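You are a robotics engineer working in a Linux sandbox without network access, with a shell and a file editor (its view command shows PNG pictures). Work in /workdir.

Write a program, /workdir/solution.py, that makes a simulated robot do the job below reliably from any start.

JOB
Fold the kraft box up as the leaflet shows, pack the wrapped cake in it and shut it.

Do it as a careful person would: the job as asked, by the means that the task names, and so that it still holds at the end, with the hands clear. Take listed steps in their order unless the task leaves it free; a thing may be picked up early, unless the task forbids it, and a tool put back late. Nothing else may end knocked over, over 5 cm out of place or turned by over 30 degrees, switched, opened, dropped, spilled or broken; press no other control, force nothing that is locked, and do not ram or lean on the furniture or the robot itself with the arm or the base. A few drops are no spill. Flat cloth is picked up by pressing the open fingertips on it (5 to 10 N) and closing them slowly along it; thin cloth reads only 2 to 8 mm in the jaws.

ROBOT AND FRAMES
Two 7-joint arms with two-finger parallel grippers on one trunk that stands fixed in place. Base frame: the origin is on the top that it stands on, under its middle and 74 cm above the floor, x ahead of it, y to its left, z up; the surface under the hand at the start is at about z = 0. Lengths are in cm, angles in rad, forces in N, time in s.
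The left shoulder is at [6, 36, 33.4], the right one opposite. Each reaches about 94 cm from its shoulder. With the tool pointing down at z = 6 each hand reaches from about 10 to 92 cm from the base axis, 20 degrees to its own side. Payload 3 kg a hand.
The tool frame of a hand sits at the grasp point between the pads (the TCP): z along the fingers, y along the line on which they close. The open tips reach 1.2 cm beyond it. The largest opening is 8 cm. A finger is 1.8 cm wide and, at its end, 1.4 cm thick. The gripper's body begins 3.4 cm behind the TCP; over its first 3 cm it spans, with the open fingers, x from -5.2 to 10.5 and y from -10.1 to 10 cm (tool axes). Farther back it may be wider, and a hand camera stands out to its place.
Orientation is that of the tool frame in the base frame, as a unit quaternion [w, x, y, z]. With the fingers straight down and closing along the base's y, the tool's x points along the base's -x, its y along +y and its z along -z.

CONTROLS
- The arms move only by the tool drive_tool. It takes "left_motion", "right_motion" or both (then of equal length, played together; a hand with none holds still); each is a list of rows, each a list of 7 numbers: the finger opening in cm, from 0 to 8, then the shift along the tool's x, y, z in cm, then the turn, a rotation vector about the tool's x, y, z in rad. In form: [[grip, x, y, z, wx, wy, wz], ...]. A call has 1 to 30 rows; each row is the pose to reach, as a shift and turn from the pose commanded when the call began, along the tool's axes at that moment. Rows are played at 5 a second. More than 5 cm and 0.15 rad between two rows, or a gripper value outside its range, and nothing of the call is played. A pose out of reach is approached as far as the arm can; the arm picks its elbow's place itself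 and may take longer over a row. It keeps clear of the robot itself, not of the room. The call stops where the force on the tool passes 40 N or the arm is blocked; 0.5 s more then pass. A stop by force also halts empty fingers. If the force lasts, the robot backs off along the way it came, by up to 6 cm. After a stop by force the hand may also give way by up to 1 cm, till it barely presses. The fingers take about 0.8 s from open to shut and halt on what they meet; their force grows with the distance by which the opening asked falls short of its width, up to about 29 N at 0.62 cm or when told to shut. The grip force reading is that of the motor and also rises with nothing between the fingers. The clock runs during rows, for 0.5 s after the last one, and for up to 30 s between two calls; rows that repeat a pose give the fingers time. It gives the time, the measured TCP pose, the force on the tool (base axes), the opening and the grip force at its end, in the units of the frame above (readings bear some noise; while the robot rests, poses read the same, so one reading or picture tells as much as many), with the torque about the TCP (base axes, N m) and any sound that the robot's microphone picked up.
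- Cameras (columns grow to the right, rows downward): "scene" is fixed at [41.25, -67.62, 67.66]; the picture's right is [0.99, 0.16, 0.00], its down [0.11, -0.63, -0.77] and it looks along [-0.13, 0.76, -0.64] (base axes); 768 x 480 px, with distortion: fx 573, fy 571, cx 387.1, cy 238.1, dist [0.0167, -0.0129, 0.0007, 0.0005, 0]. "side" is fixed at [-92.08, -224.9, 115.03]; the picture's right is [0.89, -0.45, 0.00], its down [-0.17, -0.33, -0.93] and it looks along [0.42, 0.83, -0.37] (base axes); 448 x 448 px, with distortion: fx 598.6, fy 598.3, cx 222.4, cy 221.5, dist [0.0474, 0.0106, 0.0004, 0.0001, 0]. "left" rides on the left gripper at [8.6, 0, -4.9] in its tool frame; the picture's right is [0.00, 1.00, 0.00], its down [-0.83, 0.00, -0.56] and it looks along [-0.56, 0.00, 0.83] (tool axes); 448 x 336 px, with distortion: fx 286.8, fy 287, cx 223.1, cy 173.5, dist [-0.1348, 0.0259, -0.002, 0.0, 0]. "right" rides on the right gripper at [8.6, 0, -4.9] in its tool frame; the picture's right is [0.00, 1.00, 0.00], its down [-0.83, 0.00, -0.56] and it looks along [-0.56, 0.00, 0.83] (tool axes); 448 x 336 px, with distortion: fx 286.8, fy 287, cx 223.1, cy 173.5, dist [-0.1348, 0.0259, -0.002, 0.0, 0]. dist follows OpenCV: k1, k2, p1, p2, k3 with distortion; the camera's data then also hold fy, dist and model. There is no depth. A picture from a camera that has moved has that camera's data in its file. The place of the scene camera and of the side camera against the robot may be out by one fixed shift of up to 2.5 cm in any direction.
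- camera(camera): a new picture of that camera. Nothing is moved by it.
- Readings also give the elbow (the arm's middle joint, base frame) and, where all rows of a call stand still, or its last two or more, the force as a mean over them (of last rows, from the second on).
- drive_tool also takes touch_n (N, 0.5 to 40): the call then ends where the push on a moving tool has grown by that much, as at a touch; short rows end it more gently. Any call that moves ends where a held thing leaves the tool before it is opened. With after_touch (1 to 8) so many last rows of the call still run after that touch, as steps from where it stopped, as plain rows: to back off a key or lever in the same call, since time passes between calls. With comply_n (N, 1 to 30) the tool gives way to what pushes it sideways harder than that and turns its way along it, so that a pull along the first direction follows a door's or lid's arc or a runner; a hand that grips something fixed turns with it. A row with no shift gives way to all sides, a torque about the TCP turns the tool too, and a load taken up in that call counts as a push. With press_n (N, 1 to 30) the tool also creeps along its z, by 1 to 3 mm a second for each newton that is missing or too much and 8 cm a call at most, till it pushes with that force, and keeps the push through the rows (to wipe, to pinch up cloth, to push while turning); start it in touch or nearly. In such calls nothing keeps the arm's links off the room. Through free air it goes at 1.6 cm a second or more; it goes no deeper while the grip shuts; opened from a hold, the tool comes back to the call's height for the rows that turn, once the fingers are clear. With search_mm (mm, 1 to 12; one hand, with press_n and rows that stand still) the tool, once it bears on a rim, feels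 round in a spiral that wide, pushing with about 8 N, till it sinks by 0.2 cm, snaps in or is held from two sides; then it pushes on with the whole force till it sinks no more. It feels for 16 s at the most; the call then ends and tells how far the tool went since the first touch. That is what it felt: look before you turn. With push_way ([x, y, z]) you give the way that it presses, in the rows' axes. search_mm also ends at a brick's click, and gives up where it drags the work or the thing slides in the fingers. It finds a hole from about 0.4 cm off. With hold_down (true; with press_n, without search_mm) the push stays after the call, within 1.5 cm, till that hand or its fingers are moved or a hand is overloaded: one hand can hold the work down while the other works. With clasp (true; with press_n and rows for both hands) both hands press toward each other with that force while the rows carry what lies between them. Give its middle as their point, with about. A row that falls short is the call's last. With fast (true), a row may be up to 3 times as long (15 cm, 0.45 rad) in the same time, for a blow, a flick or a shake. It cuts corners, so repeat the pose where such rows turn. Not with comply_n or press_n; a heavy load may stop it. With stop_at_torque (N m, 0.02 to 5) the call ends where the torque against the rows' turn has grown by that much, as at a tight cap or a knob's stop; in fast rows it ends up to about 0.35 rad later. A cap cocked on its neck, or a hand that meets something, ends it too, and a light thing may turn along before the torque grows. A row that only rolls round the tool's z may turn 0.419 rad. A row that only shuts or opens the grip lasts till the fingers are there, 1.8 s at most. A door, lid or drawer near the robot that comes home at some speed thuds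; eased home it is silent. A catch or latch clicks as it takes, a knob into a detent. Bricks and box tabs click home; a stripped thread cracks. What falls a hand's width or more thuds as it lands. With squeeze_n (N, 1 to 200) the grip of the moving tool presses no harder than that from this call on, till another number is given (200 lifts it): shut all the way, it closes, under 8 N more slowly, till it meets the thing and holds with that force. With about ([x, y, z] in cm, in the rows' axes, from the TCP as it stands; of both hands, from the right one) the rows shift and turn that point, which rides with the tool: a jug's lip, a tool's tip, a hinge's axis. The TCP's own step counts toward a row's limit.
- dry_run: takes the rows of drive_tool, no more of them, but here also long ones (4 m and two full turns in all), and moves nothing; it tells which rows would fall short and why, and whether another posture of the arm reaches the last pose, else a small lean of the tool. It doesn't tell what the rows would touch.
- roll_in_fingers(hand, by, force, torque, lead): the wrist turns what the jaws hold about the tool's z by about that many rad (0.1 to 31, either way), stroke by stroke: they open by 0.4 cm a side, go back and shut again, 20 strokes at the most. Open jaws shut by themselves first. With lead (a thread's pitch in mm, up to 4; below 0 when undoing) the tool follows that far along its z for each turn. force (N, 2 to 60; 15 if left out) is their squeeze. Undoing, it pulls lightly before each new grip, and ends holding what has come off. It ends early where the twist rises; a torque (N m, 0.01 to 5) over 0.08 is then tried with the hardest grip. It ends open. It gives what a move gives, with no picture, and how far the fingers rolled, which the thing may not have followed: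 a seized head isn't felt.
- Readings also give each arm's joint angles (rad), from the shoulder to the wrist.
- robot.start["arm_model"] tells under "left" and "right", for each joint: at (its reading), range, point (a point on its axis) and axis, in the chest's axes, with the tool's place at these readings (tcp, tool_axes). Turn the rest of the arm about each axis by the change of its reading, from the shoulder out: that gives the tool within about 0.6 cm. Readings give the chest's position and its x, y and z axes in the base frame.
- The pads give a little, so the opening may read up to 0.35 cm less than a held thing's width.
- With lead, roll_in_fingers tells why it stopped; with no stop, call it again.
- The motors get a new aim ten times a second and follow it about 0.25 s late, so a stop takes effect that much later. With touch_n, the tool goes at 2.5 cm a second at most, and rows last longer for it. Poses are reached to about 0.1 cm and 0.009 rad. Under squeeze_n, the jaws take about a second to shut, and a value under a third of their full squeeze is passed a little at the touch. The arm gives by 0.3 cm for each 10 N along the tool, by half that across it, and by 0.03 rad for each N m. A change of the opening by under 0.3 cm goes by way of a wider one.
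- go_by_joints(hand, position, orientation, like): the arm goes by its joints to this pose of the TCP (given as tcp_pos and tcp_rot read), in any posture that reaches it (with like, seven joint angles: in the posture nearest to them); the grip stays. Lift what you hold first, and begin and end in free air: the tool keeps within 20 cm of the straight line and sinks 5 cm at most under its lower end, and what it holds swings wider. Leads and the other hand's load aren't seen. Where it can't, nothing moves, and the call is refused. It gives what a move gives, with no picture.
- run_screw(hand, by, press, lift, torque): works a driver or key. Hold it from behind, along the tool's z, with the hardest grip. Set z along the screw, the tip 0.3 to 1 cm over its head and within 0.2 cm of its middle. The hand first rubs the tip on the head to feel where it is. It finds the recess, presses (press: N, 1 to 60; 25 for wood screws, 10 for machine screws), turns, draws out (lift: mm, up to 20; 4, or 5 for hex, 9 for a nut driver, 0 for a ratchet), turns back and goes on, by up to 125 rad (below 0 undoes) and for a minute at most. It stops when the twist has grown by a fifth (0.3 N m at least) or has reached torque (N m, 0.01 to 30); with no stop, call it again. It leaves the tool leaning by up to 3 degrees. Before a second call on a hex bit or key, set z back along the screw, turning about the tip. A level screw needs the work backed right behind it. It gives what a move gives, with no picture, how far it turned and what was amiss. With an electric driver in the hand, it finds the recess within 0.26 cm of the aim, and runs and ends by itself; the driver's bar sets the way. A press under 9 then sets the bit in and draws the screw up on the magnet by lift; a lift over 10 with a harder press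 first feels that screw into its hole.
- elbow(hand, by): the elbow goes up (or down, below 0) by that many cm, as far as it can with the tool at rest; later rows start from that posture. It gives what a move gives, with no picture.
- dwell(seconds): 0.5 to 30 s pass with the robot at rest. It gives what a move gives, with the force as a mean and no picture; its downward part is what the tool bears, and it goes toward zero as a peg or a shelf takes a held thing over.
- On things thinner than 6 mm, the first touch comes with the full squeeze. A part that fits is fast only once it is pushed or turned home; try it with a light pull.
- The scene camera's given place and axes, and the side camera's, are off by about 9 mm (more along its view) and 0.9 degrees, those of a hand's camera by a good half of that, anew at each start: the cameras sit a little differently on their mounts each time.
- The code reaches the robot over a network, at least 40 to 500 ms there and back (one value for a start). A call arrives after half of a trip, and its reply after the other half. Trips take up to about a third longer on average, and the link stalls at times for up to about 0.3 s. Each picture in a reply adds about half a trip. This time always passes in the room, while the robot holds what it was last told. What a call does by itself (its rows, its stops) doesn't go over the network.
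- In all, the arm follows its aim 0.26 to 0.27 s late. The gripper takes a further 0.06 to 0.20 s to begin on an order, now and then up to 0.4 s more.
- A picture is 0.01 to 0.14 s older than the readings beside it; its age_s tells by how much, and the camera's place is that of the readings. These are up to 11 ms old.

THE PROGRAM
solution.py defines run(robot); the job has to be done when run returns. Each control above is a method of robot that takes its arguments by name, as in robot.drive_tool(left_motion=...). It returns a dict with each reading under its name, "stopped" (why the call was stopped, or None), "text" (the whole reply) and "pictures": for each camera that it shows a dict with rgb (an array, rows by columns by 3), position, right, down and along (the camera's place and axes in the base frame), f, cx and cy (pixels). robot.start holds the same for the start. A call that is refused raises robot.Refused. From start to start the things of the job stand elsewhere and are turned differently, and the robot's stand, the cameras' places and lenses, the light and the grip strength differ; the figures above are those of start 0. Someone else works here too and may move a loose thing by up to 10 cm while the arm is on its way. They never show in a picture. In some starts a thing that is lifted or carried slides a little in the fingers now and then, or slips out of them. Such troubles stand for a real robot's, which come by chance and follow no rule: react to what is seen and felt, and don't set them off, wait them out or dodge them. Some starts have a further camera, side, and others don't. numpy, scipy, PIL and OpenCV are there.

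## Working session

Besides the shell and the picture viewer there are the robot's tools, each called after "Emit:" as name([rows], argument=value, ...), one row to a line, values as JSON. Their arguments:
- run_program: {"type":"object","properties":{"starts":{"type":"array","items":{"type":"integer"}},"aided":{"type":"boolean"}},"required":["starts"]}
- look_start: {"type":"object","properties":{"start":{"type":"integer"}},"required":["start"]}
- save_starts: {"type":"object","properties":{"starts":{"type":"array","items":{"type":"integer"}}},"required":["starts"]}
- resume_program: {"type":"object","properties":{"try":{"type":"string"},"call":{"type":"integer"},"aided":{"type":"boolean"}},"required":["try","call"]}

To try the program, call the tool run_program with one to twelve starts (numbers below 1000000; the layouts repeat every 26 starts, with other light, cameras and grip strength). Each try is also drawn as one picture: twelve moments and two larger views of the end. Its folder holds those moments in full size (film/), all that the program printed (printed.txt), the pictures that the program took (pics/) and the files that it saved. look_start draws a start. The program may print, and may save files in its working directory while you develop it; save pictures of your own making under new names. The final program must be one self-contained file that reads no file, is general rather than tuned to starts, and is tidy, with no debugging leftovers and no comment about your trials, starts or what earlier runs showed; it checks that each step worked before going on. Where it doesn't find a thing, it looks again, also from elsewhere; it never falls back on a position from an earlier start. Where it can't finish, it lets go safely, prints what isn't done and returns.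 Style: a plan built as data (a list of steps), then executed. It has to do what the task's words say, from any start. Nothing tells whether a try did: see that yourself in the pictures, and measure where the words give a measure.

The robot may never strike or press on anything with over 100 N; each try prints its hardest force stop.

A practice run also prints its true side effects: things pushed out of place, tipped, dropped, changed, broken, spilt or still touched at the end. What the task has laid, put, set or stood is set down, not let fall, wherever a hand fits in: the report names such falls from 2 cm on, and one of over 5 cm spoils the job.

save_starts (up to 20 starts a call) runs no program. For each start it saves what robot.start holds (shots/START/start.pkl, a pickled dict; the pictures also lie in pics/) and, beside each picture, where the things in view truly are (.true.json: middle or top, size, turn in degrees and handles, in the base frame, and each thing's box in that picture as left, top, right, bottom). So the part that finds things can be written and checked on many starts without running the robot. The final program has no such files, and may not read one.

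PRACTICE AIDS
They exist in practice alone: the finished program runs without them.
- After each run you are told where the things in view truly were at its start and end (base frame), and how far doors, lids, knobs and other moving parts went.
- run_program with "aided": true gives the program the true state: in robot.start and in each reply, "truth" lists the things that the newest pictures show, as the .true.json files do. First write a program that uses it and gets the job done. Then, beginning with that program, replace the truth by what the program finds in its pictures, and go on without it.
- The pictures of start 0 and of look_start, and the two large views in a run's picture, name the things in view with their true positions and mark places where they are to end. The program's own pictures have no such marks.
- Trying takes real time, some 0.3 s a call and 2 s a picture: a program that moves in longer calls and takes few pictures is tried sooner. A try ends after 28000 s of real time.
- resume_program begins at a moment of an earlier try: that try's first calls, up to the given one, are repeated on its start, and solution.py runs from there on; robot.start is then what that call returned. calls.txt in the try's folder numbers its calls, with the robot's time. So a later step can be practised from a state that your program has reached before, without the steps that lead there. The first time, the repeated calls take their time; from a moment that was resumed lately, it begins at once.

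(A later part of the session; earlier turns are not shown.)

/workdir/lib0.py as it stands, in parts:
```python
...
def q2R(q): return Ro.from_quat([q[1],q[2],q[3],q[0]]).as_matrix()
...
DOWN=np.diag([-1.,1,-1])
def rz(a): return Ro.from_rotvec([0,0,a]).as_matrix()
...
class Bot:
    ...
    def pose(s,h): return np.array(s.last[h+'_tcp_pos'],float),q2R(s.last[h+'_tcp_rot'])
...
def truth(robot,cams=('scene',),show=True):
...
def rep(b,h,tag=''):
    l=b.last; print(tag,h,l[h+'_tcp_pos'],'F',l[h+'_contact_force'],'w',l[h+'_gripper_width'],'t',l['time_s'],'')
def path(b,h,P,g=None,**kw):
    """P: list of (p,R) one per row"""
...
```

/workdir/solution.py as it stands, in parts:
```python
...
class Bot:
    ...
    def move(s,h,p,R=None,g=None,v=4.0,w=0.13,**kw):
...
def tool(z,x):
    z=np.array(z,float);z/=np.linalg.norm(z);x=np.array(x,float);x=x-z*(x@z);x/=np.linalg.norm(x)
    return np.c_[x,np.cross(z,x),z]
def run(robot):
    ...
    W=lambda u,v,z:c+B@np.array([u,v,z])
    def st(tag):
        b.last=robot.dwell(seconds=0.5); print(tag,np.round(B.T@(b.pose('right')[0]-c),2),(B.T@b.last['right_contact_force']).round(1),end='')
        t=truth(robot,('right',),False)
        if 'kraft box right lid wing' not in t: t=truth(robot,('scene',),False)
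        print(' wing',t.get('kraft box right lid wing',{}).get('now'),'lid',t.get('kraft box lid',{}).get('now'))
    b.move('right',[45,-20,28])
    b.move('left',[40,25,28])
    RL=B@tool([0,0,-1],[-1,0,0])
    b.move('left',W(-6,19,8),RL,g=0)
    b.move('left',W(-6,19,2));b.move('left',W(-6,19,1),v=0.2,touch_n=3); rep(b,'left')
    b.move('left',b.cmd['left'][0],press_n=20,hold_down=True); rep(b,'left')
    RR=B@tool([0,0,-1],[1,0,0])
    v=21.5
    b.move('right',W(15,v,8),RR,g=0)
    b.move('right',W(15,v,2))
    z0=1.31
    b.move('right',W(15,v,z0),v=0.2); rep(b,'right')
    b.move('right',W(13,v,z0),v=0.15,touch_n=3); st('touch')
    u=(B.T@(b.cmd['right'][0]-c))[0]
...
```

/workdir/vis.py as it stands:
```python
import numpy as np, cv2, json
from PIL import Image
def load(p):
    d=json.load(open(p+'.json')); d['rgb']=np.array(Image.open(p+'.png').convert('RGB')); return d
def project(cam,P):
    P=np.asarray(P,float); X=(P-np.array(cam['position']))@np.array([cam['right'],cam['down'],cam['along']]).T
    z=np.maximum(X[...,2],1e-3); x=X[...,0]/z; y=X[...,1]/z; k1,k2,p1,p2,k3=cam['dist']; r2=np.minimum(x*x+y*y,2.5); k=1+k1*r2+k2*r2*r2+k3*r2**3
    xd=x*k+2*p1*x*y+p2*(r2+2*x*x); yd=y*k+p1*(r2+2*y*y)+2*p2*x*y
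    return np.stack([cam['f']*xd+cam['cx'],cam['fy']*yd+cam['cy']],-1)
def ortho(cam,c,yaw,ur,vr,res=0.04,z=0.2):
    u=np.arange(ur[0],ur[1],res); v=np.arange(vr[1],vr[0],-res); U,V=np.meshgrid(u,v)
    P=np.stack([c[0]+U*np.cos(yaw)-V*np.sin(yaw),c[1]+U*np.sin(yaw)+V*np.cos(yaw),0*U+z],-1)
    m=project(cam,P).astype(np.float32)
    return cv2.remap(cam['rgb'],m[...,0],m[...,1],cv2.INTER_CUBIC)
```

View /tmp/a.png

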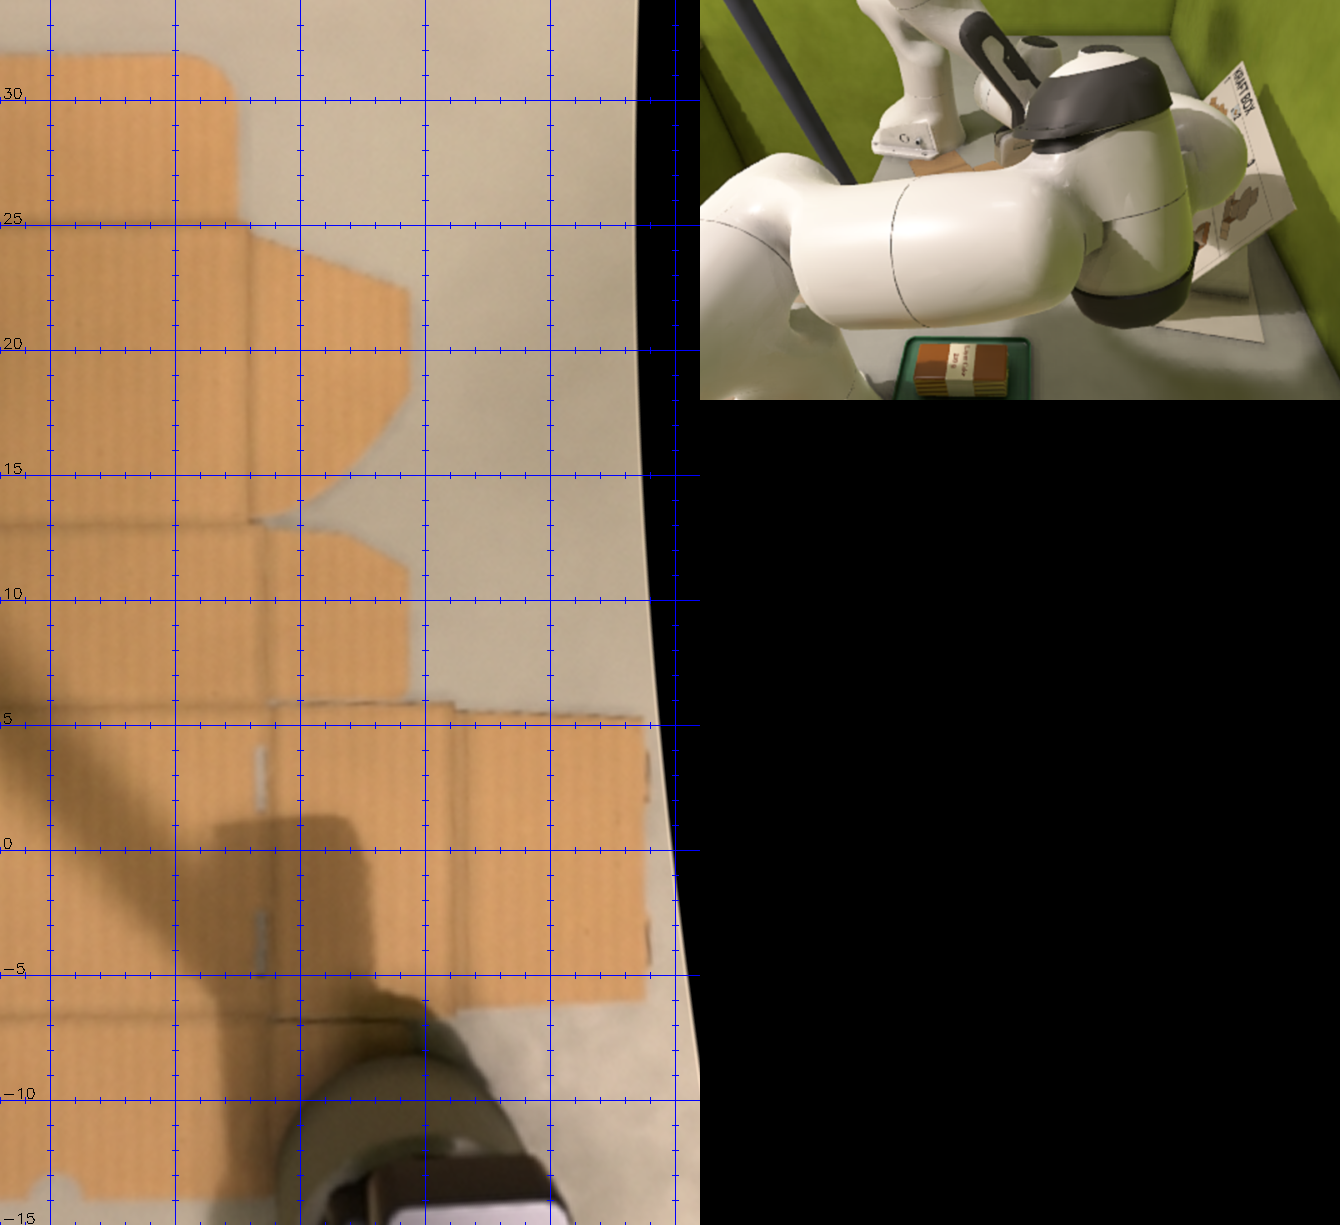

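```bash
cd /workdir; python3 - <<'E'
s=open('solution.py').read()
s=s.replace("RL=B@tool([0,0,-1],[-1,0,0])","RL=B@tool([0.5,-0.0,-1],[1,0,0]); RL=B@tool([0.5,0,-1],[-1,0,0])")
s=s.replace("b.move('left',W(-6,19,2));b.move('left',W(-6,19,1),v=0.2,touch_n=3)","b.move('left',W(-6,19,2.5));b.move('left',W(-6,19,1),v=0.2,touch_n=3)")
s=s.replace("press_n=20,hold_down=True","press_n=20,hold_down=True,push_way=list(map(float,RL.T@[0,0,-1]))")
s=s.replace("W(15,v","W(15.7,v").replace("v=21.5","v=20.6")
s=s.replace("        b.last=robot.dwell(seconds=0.5); print(tag","        [print('   !!',l) for l in b.last['text'].split('\\n') if not l.startswith(('left_','right_','chest','time_s','right joints'))]\n        b.last=robot.dwell(seconds=0.5); print(tag")
open('solution.py','w').write(s)
E
```

```text
(no output)
```

Emit:
run_program(starts=[9], aided=true)

```text
start 9: the program ran to its end; ended at 158 s after 65 calls; force stops 0; side effects: none; picture: runs/008_start9/film.png
truly, at the start (base frame, cm): kraft box middle [18.1, 8.8, 0.1], turned -59.0 degrees; wrapped cake middle [21.5, -27.0, 2.7], turned -89.0 degrees; kraft box inside top [18.4, 9.1, 0.2], turned -59.0 degrees; kraft box tuck flap middle [42.5, 23.7, 0.1], turned to -0.0 degrees (shut 90.0, open 0.0); kraft box lid middle [34.5, 18.9, 0.1], turned to -0.0 degrees (shut 90.0, open 0.0); box leaflet middle [59.7, 2.7, 13.3], turned -99.0 degrees; kraft box right lid wing middle [40.1, 9.9, 0.1], turned to 0.0 degrees (shut 90.0, open 0.0); kraft box left lid wing middle [29.2, 27.9, 0.1], turned to 0.0 degrees (shut 90.0, open 0.0); kraft box back wall middle [26.4, 13.9, 0.1], turned to -0.0 degrees (shut 90.0, open 0.0); kraft box right back ear middle [32.0, 4.3, 0.1], turned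 to 0.0 degrees (shut 90.0, open 0.0); kraft box left back ear middle [20.5, 23.3, 0.1], turned to 0.0 degrees (shut 90.0, open 0.0); kraft box right inner wall middle [28.4, -8.1, 0.1], turned to 0.0 degrees (shut 90.0, open 0.0); cake tray middle [21.5, -27.0, 0.6], turned -89.0 degrees; kraft box right wall top middle [26.4, -4.9, 0.1], turned to 0.0 degrees (shut 90.0, open 0.0)
truly, at the end (base frame, cm): kraft box middle [17.2, 9.4, 0.1], turned -55.0 degrees; wrapped cake middle [21.5, -27.0, 2.7], turned -89.0 degrees; kraft box inside top [17.6, 9.6, 0.2], turned -55.0 degrees; kraft box lid middle [33.1, 20.4, 0.1], turned to 0.0 degrees (shut 90.0, open 0.0); kraft box left lid wing middle [27.3, 29.1, 0.1], turned to 0.0 degrees (shut 90.0, open 0.0); kraft box tuck flap middle [40.8, 25.6, 0.1], turned to -0.0 degrees (shut 90.0, open 0.0); kraft box right lid wing middle [39.2, 11.8, 0.1], turned to 0.0 degrees (shut 90.0, open 0.0); kraft box back wall middle [25.2, 14.9, 0.1], turned to -0.0 degrees (shut 90.0, open 0.0); kraft box right back ear middle [31.4, 5.7, 0.1], turned to 0.0 degrees (shut 90.0, open 0.0); box leaflet middle [59.7, 2.7, 13.3], turned -99.0 degrees; kraft box left back ear middle [18.8, 24.0, 0.1], turned to 0.0 degrees (shut 90.0, open 0.0); kraft box right inner wall middle [28.5, -6.9, 0.1], turned to -0.0 degrees (shut 90.0, open 0.0); kraft box right wall top middle [26.3, -3.8, 0.1], turned to -0.0 degrees (shut 90.0, open 0.0); kraft box right outer wall middle [24.2, -0.6, 0.1], turned to 0.0 degrees (shut 90.0, open 0.0); kraft box left outer wall middle [10.3, 19.5, 0.1], turned to 0.0 degrees (shut 90.0, open 0.0); kraft box left wall top middle [8.1, 22.6, 0.1], turned to -0.0 degrees (shut 90.0, open 0.0)
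truly, parts that move: kraft box tuck flap turns from 90 (shut) to 0 (open) degrees: -0 at the start, -0 to -0 on the way, -0 at the end; kraft box lid turns from 90 (shut) to 0 (open) degrees: -0 at the start, -0 to -0 on the way, 0 at the end; kraft box right lid wing turns from 90 (shut) to 0 (open) degrees: 0 at the start, 0 to 0 on the way, 0 at the end; kraft box left lid wing turns from 90 (shut) to 0 (open) degrees: 0 at the start, 0 to 0 on the way, 0 at the end; kraft box back wall turns from 90 (shut) to 0 (open) degrees: -0 at the start, -0 to -0 on the way, -0 at the end; kraft box right back ear turns from 90 (shut) to 0 (open) degrees: 0 at the start, 0 to 0 on the way, 0 at the end; kraft box left back ear turns from 90 (shut) to 0 (open) degrees: 0 at the start, 0 to 0 on the way, 0 at the end; kraft box right inner wall turns from 90 (shut) to 0 (open) degrees: 0 at the start, 0 to 0 on the way, -0 at the end
 left [33.29, 24.57, 7.98] F [1.1, -0.3, -0.5] w 0.0 t 8.9 
 left [33.15, 24.68, 7.44] F [0.2, 0.5, -0.2] w 0.0 t 9.9 
 right [43.8, 6.12, 1.25] F [0.1, -0.7, 0.3] w 0.0 t 16.9 
touch [13.   20.61  1.33] [ 0.8 -0.1 -0.2] wing 0.0 lid 0.0
L 4.350000000000001
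arc [10.77 20.63  3.38] [-0.2  0.7 -0.2] wing 0.0 lid 0.0
in [ 9.79 20.63  3.39] [-0.   0.5  0.1] wing 0.0 lid 0.0
fold60 [10.43 20.59  4.35] [-0.5 -0.2  0.5] wing 0.0 lid 0.0
  rel [15.76 20.6   2.45] [ 0.4 -0.   0.1] wing 0.0 lid 0.0
fold90 [ 8.75 20.61  4.88] [ 0.3 -0.4  1.2] wing 0.0 lid 0.0
  rel [15.8  20.5   2.47] [ 0.5 -0.1  0.5] wing 0.0 lid 0.0
  rel+20 [15.8  20.5   2.47] [ 0.3 -0.2  0. ] wing 0.0 lid 0.0
fold120 [ 7.   20.52  4.38] [-0.6  0.6  0.3] wing 0.0 lid 0.0
  rel [15.95 20.57  2.59] [-0.7 -0.7  0.4] wing 0.0 lid 0.0
   !! right hand out of reach, approached as far as the arm can: row 10 (row 10: the arm would meet the other arm; short by 0.6 cm and 0.0 rad)
fold150 [ 7.04 20.51  4.41] [0.2 0.8 0.3] wing 0.0 lid 0.0
  rel [17.09 20.66  3.82] [-1.5 -0.8  0.3] wing 0.0 lid 0.0
   !! right hand out of reach, approached as far as the arm can: row 11 (row 11: the arm would meet the other arm; short by 0.3 cm and 0.0 rad)
fold170 [ 6.89 20.7   4.14] [-0.5  0.4  0.4] wing 0.0 lid 0.0
  rel [17.29 20.6   4.74] [-1.1  0.2 -0.8] wing 0.0 lid 0.0
  rel+30 [17.24 20.71  4.77] [ 0.5 -0.8  0.5] wing 0.0 lid 0.0
```

```bash
cd /workdir; cat lib0.py > solution.py; cat >> solution.py <<'E'
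def run(robot):
    b=Bot(robot)
    c=np.array([18.1,8.8,0]); B=rz(np.radians(-58.6))
    W=lambda u,v,z:c+B@np.array([u,v,z])
    def st(tag):
        [print('   !!',l[:150]) for l in b.last['text'].split('\n') if not l.startswith(('left_','right_','chest','time_s','right joints'))]
        b.last=robot.dwell(seconds=0.5); print(tag,np.round(B.T@(b.pose('right')[0]-c),2),(B.T@b.last['right_contact_force']).round(1),b.last['right_torque'],end='')
        t=truth(robot,('right',),False)
        if 'kraft box right lid wing' not in t: t=truth(robot,('scene',),False)
        print(' wing',t.get('kraft box right lid wing',{}).get('now'),'lid',t.get('kraft box lid',{}).get('now'))
    b.move('right',[45,-20,28])
    b.move('left',[40,25,28])
    RL=B@tool([0,0,-1],[-1,0,0])
    b.move('left',W(-6,20.6,8),RL,g=0)
    b.move('left',W(-6,20.6,2));b.move('left',W(-6,20.6,1),v=0.2,touch_n=3); rep(b,'left')
    b.move('left',b.cmd['left'][0],press_n=20,hold_down=True); rep(b,'left')
    RR=B@tool([0,0,-1],[1,0,0])
    v=20.6
    b.move('right',W(15.7,v,8),RR,g=0)
    b.move('right',W(15.7,v,2))
    z0=1.33
    b.move('right',W(15.7,v,z0),v=0.2); rep(b,'right')
    b.move('right',W(13,v,z0),v=0.15,touch_n=3); st('touch')
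    u=(B.T@(b.cmd['right'][0]-c))[0]
    L=u-0.9-7.75; print('L',L)
    P=[(W(7.75+0.9+L*np.cos(a),v,z0+L*np.sin(a)),RR) for a in np.arange(1,11)*0.05]
    path(b,'right',P,press_n=4,push_way=[-1,0,0]); st('arc')
    b.cmd['right']=(b.pose('right')[0],RR)
    p=B.T@(b.cmd['right'][0]-c)
    # tilt about the front lower corner
    cor=p+[-0.9,0,-1.2]
    def at(cu,cz,t):
        R=tool([-np.sin(t),0,-np.cos(t)],[1,0,0]); return (W(*(np.array([cu,v,cz])-R@[-0.9,0,1.2])),B@R)
    path(b,'right',[at(cor[0]-0.02*k,cor[2],0.1*k) for k in range(1,10)]); st('tilt')
    def corner(a,r=4): a=np.radians(a); return at(7.75+r*np.cos(a),0.1+r*np.sin(a),0.9)
    b.move('right',*corner(35),v=0.5); st('in')
    for ang in (45,60,90,120,150,170):
        path(b,'right',[corner(a) for a in np.linspace(35,ang,12)]); st('fold%d'%ang)
        path(b,'right',[corner(a) for a in np.linspace(ang,35,8)])
        b.move('right',*at(13,0.6,0.9) ,v=1) if 0 else b.move('right',*corner(35,4),v=1)
        b.move('right',*at(14.5,2,0.9),v=1);st('  rel')
        if ang==90:
            robot.dwell(seconds=20); st('  rel+20')
        if ang<70: b.move('right',*at(14.5,1.5,0.9),v=1)
        b.move('right',*corner(35),v=0.5)
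    b.move('right',*at(14.5,2,0.9),v=1);robot.dwell(seconds=30);st('  rel+30')
E
sed -i 's/for ang in (45,60,90,120,150,170)/for ang in (90,120,150,170)/' solution.py
```

```text
(no output)
```

Emit:
run_program(starts=[9], aided=true)

```text
start 9: the program ran to its end; ended at 143 s after 64 calls; force stops 4, the hardest at 45 N; side effects: kraft lid is still touched; picture: runs/009_start9/film.png
truly, at the start (base frame, cm): kraft box middle [18.1, 8.8, 0.1], turned -59.0 degrees; wrapped cake middle [21.5, -27.0, 2.7], turned -89.0 degrees; kraft box inside top [18.4, 9.1, 0.2], turned -59.0 degrees; kraft box tuck flap middle [42.5, 23.7, 0.1], turned to -0.0 degrees (shut 90.0, open 0.0); kraft box lid middle [34.5, 18.9, 0.1], turned to -0.0 degrees (shut 90.0, open 0.0); box leaflet middle [59.7, 2.7, 13.3], turned -99.0 degrees; kraft box right lid wing middle [40.1, 9.9, 0.1], turned to 0.0 degrees (shut 90.0, open 0.0); kraft box left lid wing middle [29.2, 27.9, 0.1], turned to 0.0 degrees (shut 90.0, open 0.0); kraft box back wall middle [26.4, 13.9, 0.1], turned to -0.0 degrees (shut 90.0, open 0.0); kraft box right back ear middle [32.0, 4.3, 0.1], turned to 0.0 degrees (shut 90.0, open 0.0); kraft box left back ear middle [20.5, 23.3, 0.1], turned to 0.0 degrees (shut 90.0, open 0.0); kraft box right inner wall middle [28.4, -8.1, 0.1], turned to 0.0 degrees (shut 90.0, open 0.0); cake tray middle [21.5, -27.0, 0.6], turned -89.0 degrees; kraft box right wall top middle [26.4, -4.9, 0.1], turned to 0.0 degrees (shut 90.0, open 0.0)
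truly, at the end (base frame, cm): kraft box middle [18.1, 8.9, 0.1], turned -59.0 degrees; wrapped cake middle [21.5, -27.0, 2.7], turned -89.0 degrees; kraft box inside top [18.4, 9.1, 0.2], turned -59.0 degrees; kraft box left lid wing middle [29.2, 28.0, 0.1], turned to 0.3 degrees (shut 90.0, open 0.0); kraft box lid middle [34.5, 19.0, 0.1], turned to -0.0 degrees (shut 90.0, open 0.0); kraft box right lid wing middle [40.1, 10.1, 0.1], turned to 0.2 degrees (shut 90.0, open 0.0); kraft box tuck flap middle [42.5, 23.8, 0.1], turned to 0.2 degrees (shut 90.0, open 0.0); kraft box left back ear middle [20.5, 23.3, 0.1], turned to 0.1 degrees (shut 90.0, open 0.0); kraft box back wall middle [26.4, 14.0, 0.1], turned to -0.0 degrees (shut 90.0, open 0.0); kraft box right back ear middle [32.0, 4.4, 0.1], turned to 0.0 degrees (shut 90.0, open 0.0); box leaflet middle [62.0, 2.2, 13.3], turned -94.0 degrees; kraft box right wall top middle [26.5, -4.8, 0.1], turned to -0.0 degrees (shut 90.0, open 0.0); kraft box right inner wall middle [28.4, -8.0, 0.1], turned to 0.0 degrees (shut 90.0, open 0.0); kraft box right outer wall middle [24.5, -1.5, 0.1], turned to -0.0 degrees (shut 90.0, open 0.0); kraft box left outer wall middle [11.7, 19.3, 0.1], turned to 0.0 degrees (shut 90.0, open 0.0); kraft box left wall top middle [9.7, 22.6, 0.1], turned to -0.0 degrees (shut 90.0, open 0.0)
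truly, parts that move: kraft box tuck flap turns from 90 (shut) to 0 (open) degrees: -0 at the start, -0 to 0.2 on the way, 0.2 at the end; kraft box lid turns from 90 (shut) to 0 (open) degrees: -0 at the start, -0 to -0 on the way, -0 at the end; kraft box right lid wing turns from 90 (shut) to 0 (open) degrees: 0 at the start, 0 to 0.3 on the way, 0.2 at the end; kraft box left lid wing turns from 90 (shut) to 0 (open) degrees: 0 at the start, 0 to 0.4 on the way, 0.3 at the end; kraft box back wall turns from 90 (shut) to 0 (open) degrees: -0 at the start, -0.1 to -0 on the way, -0 at the end; kraft box right back ear turns from 90 (shut) to 0 (open) degrees: 0 at the start, 0 to 0 on the way, 0 at the end; kraft box left back ear turns from 90 (shut) to 0 (open) degrees: 0 at the start, 0 to 0.2 on the way, 0.1 at the end; kraft box right inner wall turns from 90 (shut) to 0 (open) degrees: 0 at the start, 0 to 0 on the way, 0 at the end
ed in row 9 (right hand): the force on the tool passed its limit at 40 N (the readings are from after the stop); the commanded pose is now the me
   !! stops so far: 1, the hardest at 40 N
   !! stopped in row 9 (right hand): the force on the tool passed its limit at 40 N (the readings are from after the stop); the commanded pose is now the me
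tilt [13.07 20.67  3.55] [ 0.2 -0.1  1.4] [-0.11, -0.12, -0.01] wing 0.3 lid 0.0
   !! stops so far: 1, the hardest at 40 N
in [13.02 20.93  3.51] [ 8.7 -6.  29. ] [-2.93, -1.32, -0.51] wing 0.3 lid 0.0
STOP stopped in row 4 (right hand): the force on the tool passed its limit at 40 N (the readings are from after the stop); the commanded pose is now the me
   !! stops so far: 2, the hardest at 40 N
   !! stopped in row 4 (right hand): the force on the tool passed its limit at 40 N (the readings are from after the stop); the commanded pose is now the me
fold90 [12.85 20.86  3.56] [0.1 0.4 0. ] [0.0, -0.02, -0.01] wing 0.3 lid 0.0
STOP stopped in row 2 (right hand): the force on the tool passed its limit at 40 N (the readings are from after the stop); the commanded pose is now the me
STOP stopped in row 2 (right hand): the force on the tool passed 
   !! stops so far: 4, the hardest at 45 N
   !! stopped in row 2 (right hand): the force on the tool passed its limit at 45 N (the readings are from after the stop); the commanded pose is now the me
  rel [11.91 20.8   3.64] [-0.2 -0.2 -0.3] [-0.03, -0.02, 0.01] wing 0.3 lid -0.0
   !! stops so far: 4, the hardest at 45 N
  rel+20 [11.91 20.8   3.64] [-0.2  0.  -0.1] [-0.03, -0.01, 0.03] wing 0.3 lid 0.0
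   !! stops so far: 4, the hardest at 45 N
fold120 [ 7.57 20.79  4.41] [ 0.7 -0.2  0.3] [0.01, 0.0, -0.01] wing 0.3 lid -0.0
   !! stops so far: 4, the hardest at 45 N
  rel [16.32 20.8   3.55] [-3.2 -0.5  5.3] [-0.37, -0.14, -0.11] wing 0.3 lid -0.0
   !! stops so far: 4, the hardest at 45 N
fold150 [ 6.59 20.99  3.23] [ 6.5 -2.3 11. ] [-1.29, -0.52, -0.17] wing 0.3 lid -0.0
   !! stops so far: 4, the hardest at 45 N
  rel [16.35 20.83  3.6 ] [-1.3 -0.8  2.4] [-0.21, -0.07, -0.01] wing 0.3 lid 0.0
   !! stops so far: 4, the hardest at 45 N
fold170 [ 6.33 21.28  2.65] [ 7.4 -6.5 30.2] [-3.14, -1.24, -0.54] wing 0.3 lid -0.0
   !! stops so far: 4, the hardest at 45 N
  rel [16.4  20.73  3.56] [-1.   0.4  4.6] [-0.32, -0.11, -0.05] wing 0.3 lid 0.0
   !! stops so far: 4, the hardest at 45 N
  rel+30 [16.3  20.78  3.54] [-2.1 -1.4  4.5] [-0.39, -0.13, -0.15] wing 0.2 lid -0.0
```

```bash
cd /workdir; head -12 runs/009_start9/printed.txt | cut -c1-260; grep -m2 "force on the tool passed" runs/009_start9/printed.txt | tail -1; python3 -c "
from PIL import Image
import glob
f=sorted(glob.glob('runs/009_start9/pics/*right.png'))[1:4]
W=Image.new('RGB',(448*3,336))
for i,n in enumerate(f): W.paste(Image.open(n),(i*448,0))
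W.save('/tmp/a.png')"
```

```text
STOP stopped in row 5 (left hand): the force on the tool changed 
 left [32.56, 24.64, 1.42] F [-0.1, -0.5, 0.7] w 0.0 t 9.8 
 left [32.56, 24.64, 1.4] F [-2.7, -2.0, 17.7] w 0.0 t 10.8 
 right [43.72, 6.09, 1.3] F [-0.4, -0.5, -0.7] w 0.01 t 18.2 
STOP stopped in row 7 (right hand): the force on the tool changed
   !! stopped in row 7 (right hand): the force on the tool changed by as much as was asked; the commanded pose now lies on the row's line, as far along as t
touch [14.99 20.48  1.3 ] [ 0.9 -0.2 -0.1] [-0.03, -0.01, 0.0] wing -0.0 lid 0.0
L 6.335861279471873
arc [12.62 20.46  4.4 ] [-0.4  0.5  0.4] [-0.04, 0.02, 0.02] wing 0.3 lid 0.0
STOP stopped in row 9 (right hand): the force on the tool passed its limit at 40 N (the readings are from after the stop); the commanded pose is now the me
   !! stops so far: 1, the hardest at 40 N
   !! stopped in row 9 (right hand): the force on the tool passed its limit at 40 N (the readings are from after the stop); the commanded pose is now the me
   !! stopped in row 9 (right hand): the force on the tool passed its limit at 40 N (the readings are from after the stop); the commanded pose is now the me
```

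View /tmp/a.png

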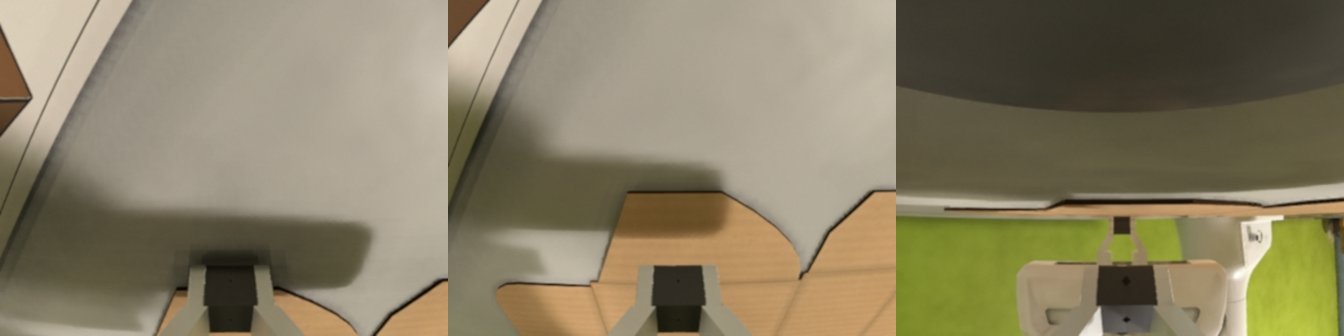

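```bash
cd /workdir; cat lib0.py > solution.py; cat >> solution.py <<'E'
def run(robot):
    b=Bot(robot)
    b.move('left',[55,25,35]); 
    b.move('right',[55,-20,22],DOWN,g=4)
    # left camera looks along -y, level
    a=np.array([0,-1,0.]); up=np.array([0,0,1.])
    z=0.83*a-0.56*(-up)*(-1); 
    x=-0.56*a+0.83*up; z=0.83*a+0.56*up
    x2=-0.56*a-0.83*up; z2=0.83*a-0.56*up
    R=tool(z2,x2); print(R)
    b.move('left',[55,15,30],rz(-1.57)@DOWN)
    b.move('left',np.array([55,8,27])-R@[8.6,0,-4.9],R); print(b.last['text'][-300:])
    for an in (0,-1.57,-3.14):
        b.move('right',[55,-20,22],rz(-an*1.0)@DOWN); robot.camera(camera='left'); print(b.last['right_tcp_pos'],b.last['right_tcp_rot'],b.last['right_gripper_width'],b.last['right_joint angles'])
    b.move('right',[55,-8,25],rz(1.57)@DOWN); robot.camera(camera='left'); print(b.last['right_tcp_pos'],b.last['right_tcp_rot'],b.last['right_gripper_width'],b.last['text'][-200:])
    b.move('right',[55,-8,25],rz(0)@DOWN); robot.camera(camera='left'); print(b.last['right_tcp_pos'],b.last['right_tcp_rot'],b.last['right_gripper_width'],b.last['text'][-200:])
    r=robot.dry_run(right_motion=[[4,0,30,0,0,0,0],[4,0,-100,0,0,0,0]]); print(r)
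E
```

```text
(no output)
```

Emit:
run_program(starts=[2])

```text
start 2: the program ran to its end; ended at 26 s after 15 calls; force stops 1, the hardest at 47 N; side effects: none; picture: runs/010_start2/film.png
truly, at the start (base frame, cm): kraft box middle [11.3, -17.8, 0.1], turned 115.0 degrees; wrapped cake middle [11.5, 18.1, 2.7], turned 95.0 degrees; kraft box inside top [10.9, -18.0, 0.2], turned 115.0 degrees; kraft box left inner wall middle [19.5, -35.9, 0.1], turned to 0.0 degrees (shut 90.0, open 0.0); kraft box left wall top middle [17.9, -32.4, 0.1], turned to 0.0 degrees (shut 90.0, open 0.0); kraft box left front ear middle [24.5, -24.0, 0.1], turned to -0.0 degrees (shut 90.0, open 0.0); kraft box left outer wall middle [16.3, -28.9, 0.1], turned to -0.0 degrees (shut 90.0, open 0.0)
truly, at the end (base frame, cm): kraft box middle [11.3, -17.8, 0.1], turned 115.0 degrees; wrapped cake middle [11.5, 18.1, 2.7], turned 95.0 degrees; kraft box inside top [10.9, -18.0, 0.2], turned 115.0 degrees; kraft box left front ear middle [24.5, -24.0, 0.1], turned to -0.0 degrees (shut 90.0, open 0.0); kraft box front wall middle [20.1, -13.8, 0.1], turned to 0.0 degrees (shut 90.0, open 0.0)
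truly, parts that move: kraft box left inner wall turns from 90 (shut) to 0 (open) degrees: 0 at the start, 0 to 0 on the way, 0 at the end; kraft box left wall top turns from 90 (shut) to 0 (open) degrees: 0 at the start, 0 to 0 on the way, 0 at the end; kraft box left front ear turns from 90 (shut) to 0 (open) degrees: -0 at the start, -0 to -0 on the way, -0 at the end; kraft box left outer wall turns from 90 (shut) to 0 (open) degrees: -0 at the start, -0 to -0 on the way, -0 at the end; kraft box front wall turns from 90 (shut) to 0 (open) degrees: 0 at the start, 0 to 0 on the way, 0 at the end
[[-0.          1.          0.        ]
 [ 0.55930131  0.         -0.82896444]
 [-0.82896444  0.         -0.55930131]]
h: 3.99
right_grip_force: 0.0
right_joint angles: [-0.124, 0.061, 0.44, 2.313, -0.037, 0.773, 0.342]
right_elbow: [15.91, -33.67, 64.34]
left joints allow a turn about the tool's z of: [1.571, -4.014]
chest position: [0.01, -0.02, 33.4]
chest axes: [[1.0, 0.0, 0.0], [0.0, 1.0, 0.0], [0.0, 0.0, 1.0]]
[55.02, -19.92, 21.96] [0.0, 0.0, 1.0, 0.0] 3.99 [-0.122, 0.066, 0.44, 2.311, -0.04, 0.771, 0.346]
[54.99, -20.02, 21.97] [-0.001, -0.706, 0.708, 0.0] 3.99 [-0.162, 0.066, 0.48, 2.311, -0.044, 0.775, -1.22]
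[54.98, -19.99, 21.98] [0.002, 1.0, 0.001, 0.001] 3.99 [-0.206, 0.066, 0.524, 2.313, -0.052, 0.771, -2.789]
[55.0, -8.03, 24.99] [-0.002, -0.706, 0.708, -0.001] 3.99 right_elbow: [17.91, -31.62, 63.37]
right joints allow a turn about the tool's z of: [2.967, -3.142]
chest position: [0.01, -0.02, 33.4]
chest axes: [[1.0, 0.0, 0.0], [0.0, 1.0, 0.0], [0.0, 0.0, 1.0]]
STOP stopped in row 11 (right hand): the force on the tool passed
[54.17, -8.26, 24.8] [0.034, -0.27, 0.962, 0.014] 3.99 ardest at 47 N
stopped in row 11 (right hand): the force on the tool passed its limit at 47 N (the readings are from after the stop) (hand on the other arm); the commanded pose is now the measured one
{'stopped': None, 'text': 'right hand would fall short: row 1, 2 (row 1: the arm would meet the other arm; short by 13.7 cm and 0.0 rad; no clear posture reaches the last pose from here)', 'right hand would fall short': 'row 1, 2 (row 1: the arm would meet the other arm; short by 13.7 cm and 0.0 rad; no clear posture reaches the last pose from here)', 'pictures': {}}
```

```bash
cd /workdir; python3 - <<'E'
from vis import *
from lib0 import *
import glob
fs=sorted(glob.glob('runs/010_start2/pics/*left.png'))[1:5]
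poses=[([55.02,-19.92,21.96],[0,0,1,0]),([54.99,-20.02,21.97],[-0.001,-0.706,0.708,0]),([54.98,-19.99,21.98],[0.002,1,0.001,0.001]),([55,-8.03,24.99],[-0.002,-0.706,0.708,-0.001])]
out=[]
for f,(p,q),k in zip(fs,poses,(0,1,2,1)):
    cam=load(f[:-4]); R=q2R(q); res=0.04 if f!=fs[3] else 0.02
    ext=13 if f!=fs[3] else 6.5
    a=np.arange(-ext,ext,res); z=np.arange(-ext*1.5,ext*0.25,res); A,Z=np.meshgrid(a,z)
    L=np.stack([A*(k!=1),A*(k==1),Z],-1)
    m=project(cam,np.array(p)+L@R.T).astype(np.float32)
    im=cv2.remap(cam['rgb'],m[...,0],m[...,1],cv2.INTER_CUBIC)
    st=2 if f!=fs[3] else 1
    for t in range(-20,20,st):
        for s in range(-20,20,st):
            cv2.circle(im,(int((t+ext)/res),int((s+ext*1.5)/res)),3 if t==0 or s==0 else 1,(255,0,0),-1)
    out.append(im[:560,:650])
Image.fromarray(np.vstack([np.hstack(out[:2]),np.hstack(out[2:])])).save('/tmp/a.png')
E
```

```text
(no output)
```

View /tmp/a.png

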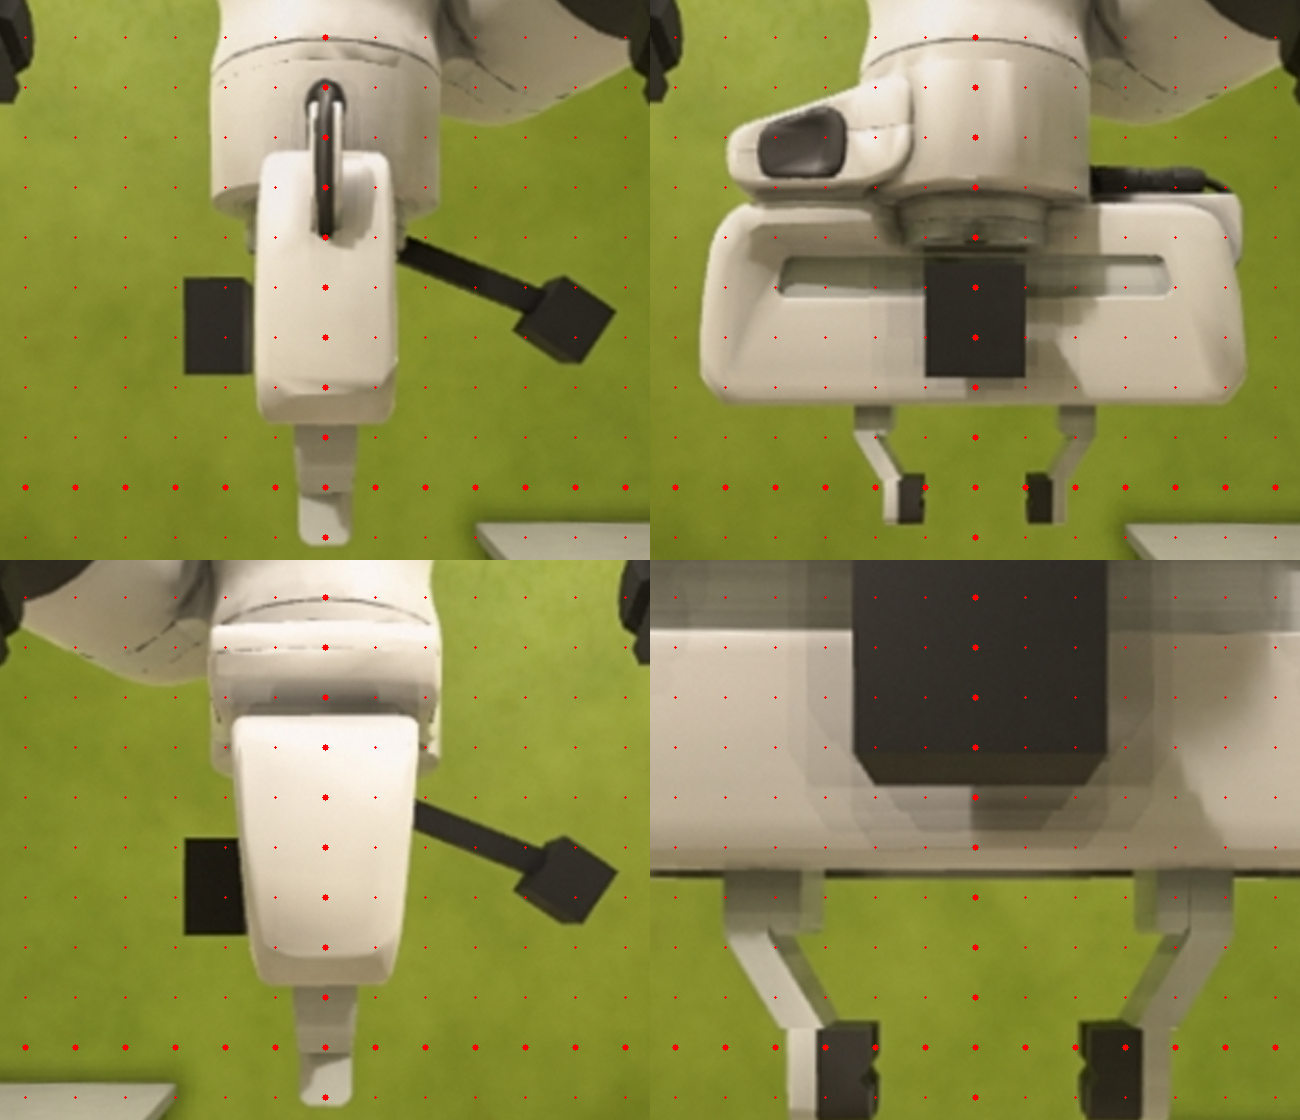

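```bash
cd /workdir
cat lib0.py > solution.py; cat >> solution.py <<'E'
def run(robot):
    b=Bot(robot)
    c=np.array([18.1,8.8,0]); B=rz(np.radians(-58.6))
    W=lambda u,v,z:c+B@np.array([u,v,z])
    N='kraft box right back ear'
    def st(tag):
        [print('   !!',l[:150]) for l in b.last['text'].split('\n') if not l.startswith(('left_','right_','chest','time_s','right joints','stop'))]
        b.last=robot.dwell(seconds=0.5); print(tag,np.round(B.T@(b.pose('right')[0]-c),2),(B.T@b.last['right_contact_force']).round(1),b.last['right_torque'],end='')
        t=truth(robot,('right',),False)
        if N not in t: t=truth(robot,('left',),False)
        print(' ear',t.get(N,{}).get('now'),'back',t.get('kraft box back wall',{}).get('now'))
    b.move('right',[45,-20,28])
    b.move('left',[40,25,28])
    RL=B@tool([0,0,-1],[-1,0,0])
    v=9
    b.move('left',W(-5,v,8),RL,g=0)
    b.move('left',W(-5,v,2));b.move('left',W(-5,v,1),v=0.2,touch_n=3); rep(b,'left')
    b.move('left',b.cmd['left'][0],press_n=20,hold_down=True); rep(b,'left')
    RR=B@tool([0,0,-1],[-1,0,0])
    b.move('right',W(20,v,20),B@tool([0,0,-1],[0,-1,0]),g=0)
    b.move('right',W(20,v,8),RR,g=0)
    b.move('right',W(15.7,v,2))
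    z0=1.33
    b.move('right',W(15.7,v,z0),v=0.2); rep(b,'right')
    b.move('right',W(13,v,z0),v=0.15,touch_n=3); st('touch')
    u=(B.T@(b.cmd['right'][0]-c))[0]
    L=u-0.9-8.33; print('L',L)
    P=[(W(8.33+0.9+L*np.cos(a),v,z0+L*np.sin(a)),RR) for a in np.r_[0,0,0,0,0,np.arange(1,15)*0.04]]
    path(b,'right',P,press_n=5,push_way=[1,0,0]); st('arc')
    b.cmd['right']=(b.pose('right')[0],RR)
    p=B.T@(b.cmd['right'][0]-c)
    cor=p+[-0.9,0,-1.2]
    def at(cu,cz,t):
        R=tool([-np.sin(t),0,-np.cos(t)],[-1,0,0]); return (W(*(np.array([cu,v,cz])-R@[0.9,0,1.2])),B@R)
    path(b,'right',[at(cor[0]-0.02*k,cor[2],0.1*k) for k in range(1,9)]); st('tilt')
    def corner(a,r=4): a=np.radians(a); return at(8.33+r*np.cos(a),0.1+r*np.sin(a),0.8)
    b.move('right',*corner(35),v=0.5); st('in')
    for ang in (90,120,150,165):
        path(b,'right',[corner(a) for a in np.linspace(35,ang,12)]); st('fold%d'%ang)
        path(b,'right',[corner(a) for a in np.linspace(ang,35,8)])
        b.move('right',*at(14.5,1.7,0.8),v=1);st('  rel')
        if ang==90:
            robot.dwell(seconds=20); st('  rel+20')
        b.move('right',*corner(35),v=0.5)
    b.move('right',*at(14.5,2,0.8),v=1);robot.dwell(seconds=30);st('  rel+30')
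E
```

```text
(no output)
```

Emit:
run_program(starts=[9], aided=true)

```text
start 9: the program ran to its end; ended at 143 s after 61 calls; force stops 0; side effects: kraft back is still touched; picture: runs/011_start9/film.png
truly, at the start (base frame, cm): kraft box middle [18.1, 8.8, 0.1], turned -59.0 degrees; wrapped cake middle [21.5, -27.0, 2.7], turned -89.0 degrees; kraft box inside top [18.4, 9.1, 0.2], turned -59.0 degrees; kraft box tuck flap middle [42.5, 23.7, 0.1], turned to -0.0 degrees (shut 90.0, open 0.0); kraft box lid middle [34.5, 18.9, 0.1], turned to -0.0 degrees (shut 90.0, open 0.0); box leaflet middle [59.7, 2.7, 13.3], turned -99.0 degrees; kraft box right lid wing middle [40.1, 9.9, 0.1], turned to 0.0 degrees (shut 90.0, open 0.0); kraft box left lid wing middle [29.2, 27.9, 0.1], turned to 0.0 degrees (shut 90.0, open 0.0); kraft box back wall middle [26.4, 13.9, 0.1], turned to -0.0 degrees (shut 90.0, open 0.0); kraft box right back ear middle [32.0, 4.3, 0.1], turned to 0.0 degrees (shut 90.0, open 0.0); kraft box left back ear middle [20.5, 23.3, 0.1], turned to 0.0 degrees (shut 90.0, open 0.0); kraft box right inner wall middle [28.4, -8.1, 0.1], turned to 0.0 degrees (shut 90.0, open 0.0); cake tray middle [21.5, -27.0, 0.6], turned -89.0 degrees; kraft box right wall top middle [26.4, -4.9, 0.1], turned to 0.0 degrees (shut 90.0, open 0.0)
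truly, at the end (base frame, cm): kraft box middle [18.1, 8.9, 0.1], turned -59.0 degrees; wrapped cake middle [21.5, -27.0, 2.7], turned -89.0 degrees; kraft box inside top [18.5, 9.1, 0.2], turned -59.0 degrees; kraft box back wall middle [26.4, 13.9, 0.1], turned to 0.1 degrees (shut 90.0, open 0.0); kraft box right back ear middle [32.0, 4.4, 0.3], turned to 4.1 degrees (shut 90.0, open 0.0); kraft box right wall top middle [26.4, -4.8, 0.1], turned to -0.0 degrees (shut 90.0, open 0.0); kraft box right outer wall middle [24.4, -1.5, 0.1], turned to 0.0 degrees (shut 90.0, open 0.0); kraft box right inner wall middle [28.4, -8.1, 0.1], turned to -0.0 degrees (shut 90.0, open 0.0); kraft box lid middle [34.6, 18.9, 0.1], turned to 0.0 degrees (shut 90.0, open 0.0); kraft box left lid wing middle [29.3, 27.9, 0.1], turned to 0.2 degrees (shut 90.0, open 0.0); kraft box right lid wing middle [40.1, 9.9, 0.1], turned to 0.3 degrees (shut 90.0, open 0.0); kraft box left inner wall middle [7.9, 25.8, 0.1], turned to -0.0 degrees (shut 90.0, open 0.0); kraft box right front ear middle [15.7, -5.5, 0.1], turned to -0.0 degrees (shut 90.0, open 0.0); kraft box front wall middle [9.9, 3.9, 0.1], turned to -0.0 degrees (shut 90.0, open 0.0); kraft box left front ear middle [4.2, 13.4, 0.1], turned to -0.0 degrees (shut 90.0, open 0.0); kraft box tuck flap middle [42.6, 23.7, 0.1], turned to -0.0 degrees (shut 90.0, open 0.0)
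truly, parts that move: kraft box tuck flap turns from 90 (shut) to 0 (open) degrees: -0 at the start, -0 to -0 on the way, -0 at the end; kraft box lid turns from 90 (shut) to 0 (open) degrees: -0 at the start, -0 to -0 on the way, 0 at the end; kraft box right lid wing turns from 90 (shut) to 0 (open) degrees: 0 at the start, 0 to 0.3 on the way, 0.3 at the end; kraft box left lid wing turns from 90 (shut) to 0 (open) degrees: 0 at the start, 0 to 0.2 on the way, 0.2 at the end; kraft box back wall turns from 90 (shut) to 0 (open) degrees: -0 at the start, -0 to 0.1 on the way, 0.1 at the end; kraft box right back ear turns from 90 (shut) to 0 (open) degrees: 0 at the start, 0 to 4.1 on the way, 4.1 at the end; kraft box left back ear turns from 90 (shut) to 0 (open) degrees: 0 at the start, 0 to 0.2 on the way, 0.2 at the end; kraft box right inner wall turns from 90 (shut) to 0 (open) degrees: 0 at the start, 0 to 0 on the way, -0 at the end
STOP stopped in row 5 (left hand): the force on the tool changed 
 left [23.14, 17.77, 1.42] F [0.1, 0.5, 1.1] w 0.02 t 8.8 
 left [23.14, 17.77, 1.39] F [-3.8, -1.1, 16.6] w 0.02 t 9.8 
 right [33.83, 0.1, 1.34] F [-0.7, 0.7, 0.1] w 0.0 t 18.4 
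STOP stopped in row 8 (right hand): the force on the tool changed
touch [14.87  8.8   1.27] [-0.7  0.3 -0.1] [0.0, -0.01, -0.03] ear 0.1 back 0.1
L 5.642903947790099
arc [13.68  8.86  4.21] [ 0.7  0.8 -0.4] [-0.02, 0.01, 0.02] ear 4.0 back 0.1
tilt [14.13  8.94  3.24] [ 0.6 -0.2  0.2] [0.03, 0.01, 0.01] ear 4.0 back 0.1
in [13.13  8.95  2.67] [-0.4  0.6 -0.5] [-0.03, -0.02, -0.03] ear 4.0 back 0.1
fold90 [9.81 8.95 4.4 ] [-0.4  0.3  0. ] [-0.03, -0.05, 0.03] ear 4.0 back 0.1
  rel [15.92  9.    1.86] [ 0.1 -0.3 -0.3] [-0.03, 0.02, 0.0] ear 4.0 back 0.1
  rel+20 [15.92  9.    1.86] [-1.3  0.2 -0.4] [0.01, 0.01, -0.05] ear 4.1 back 0.1
fold120 [7.87 8.94 3.79] [ 0.3 -0.2 -0.2] [-0.02, 0.02, -0.01] ear 4.1 back 0.1
  rel [15.96  8.95  1.91] [0.1 0.1 0.1] [0.01, -0.03, 0.01] ear 4.1 back 0.1
fold150 [6.32 8.98 2.31] [-0.3  0.4  0.5] [-0.04, -0.01, -0.02] ear 4.1 back 0.1
  rel [16.02  9.03  1.94] [-0.3 -0.1 -0.4] [-0.01, 0.02, -0.01] ear 4.1 back 0.1
fold165 [5.98 9.   1.67] [ 2.1 -1.6  9.8] [0.01, 0.03, 0.04] ear 4.1 back 0.1
  rel [15.96  8.98  1.95] [0.1 0.1 0.4] [0.0, 0.02, 0.04] ear 4.1 back 0.1
  rel+30 [15.88  9.02  2.18] [-0.6 -0.2  0. ] [0.01, 0.0, 0.0] ear 4.1 back 0.1
```

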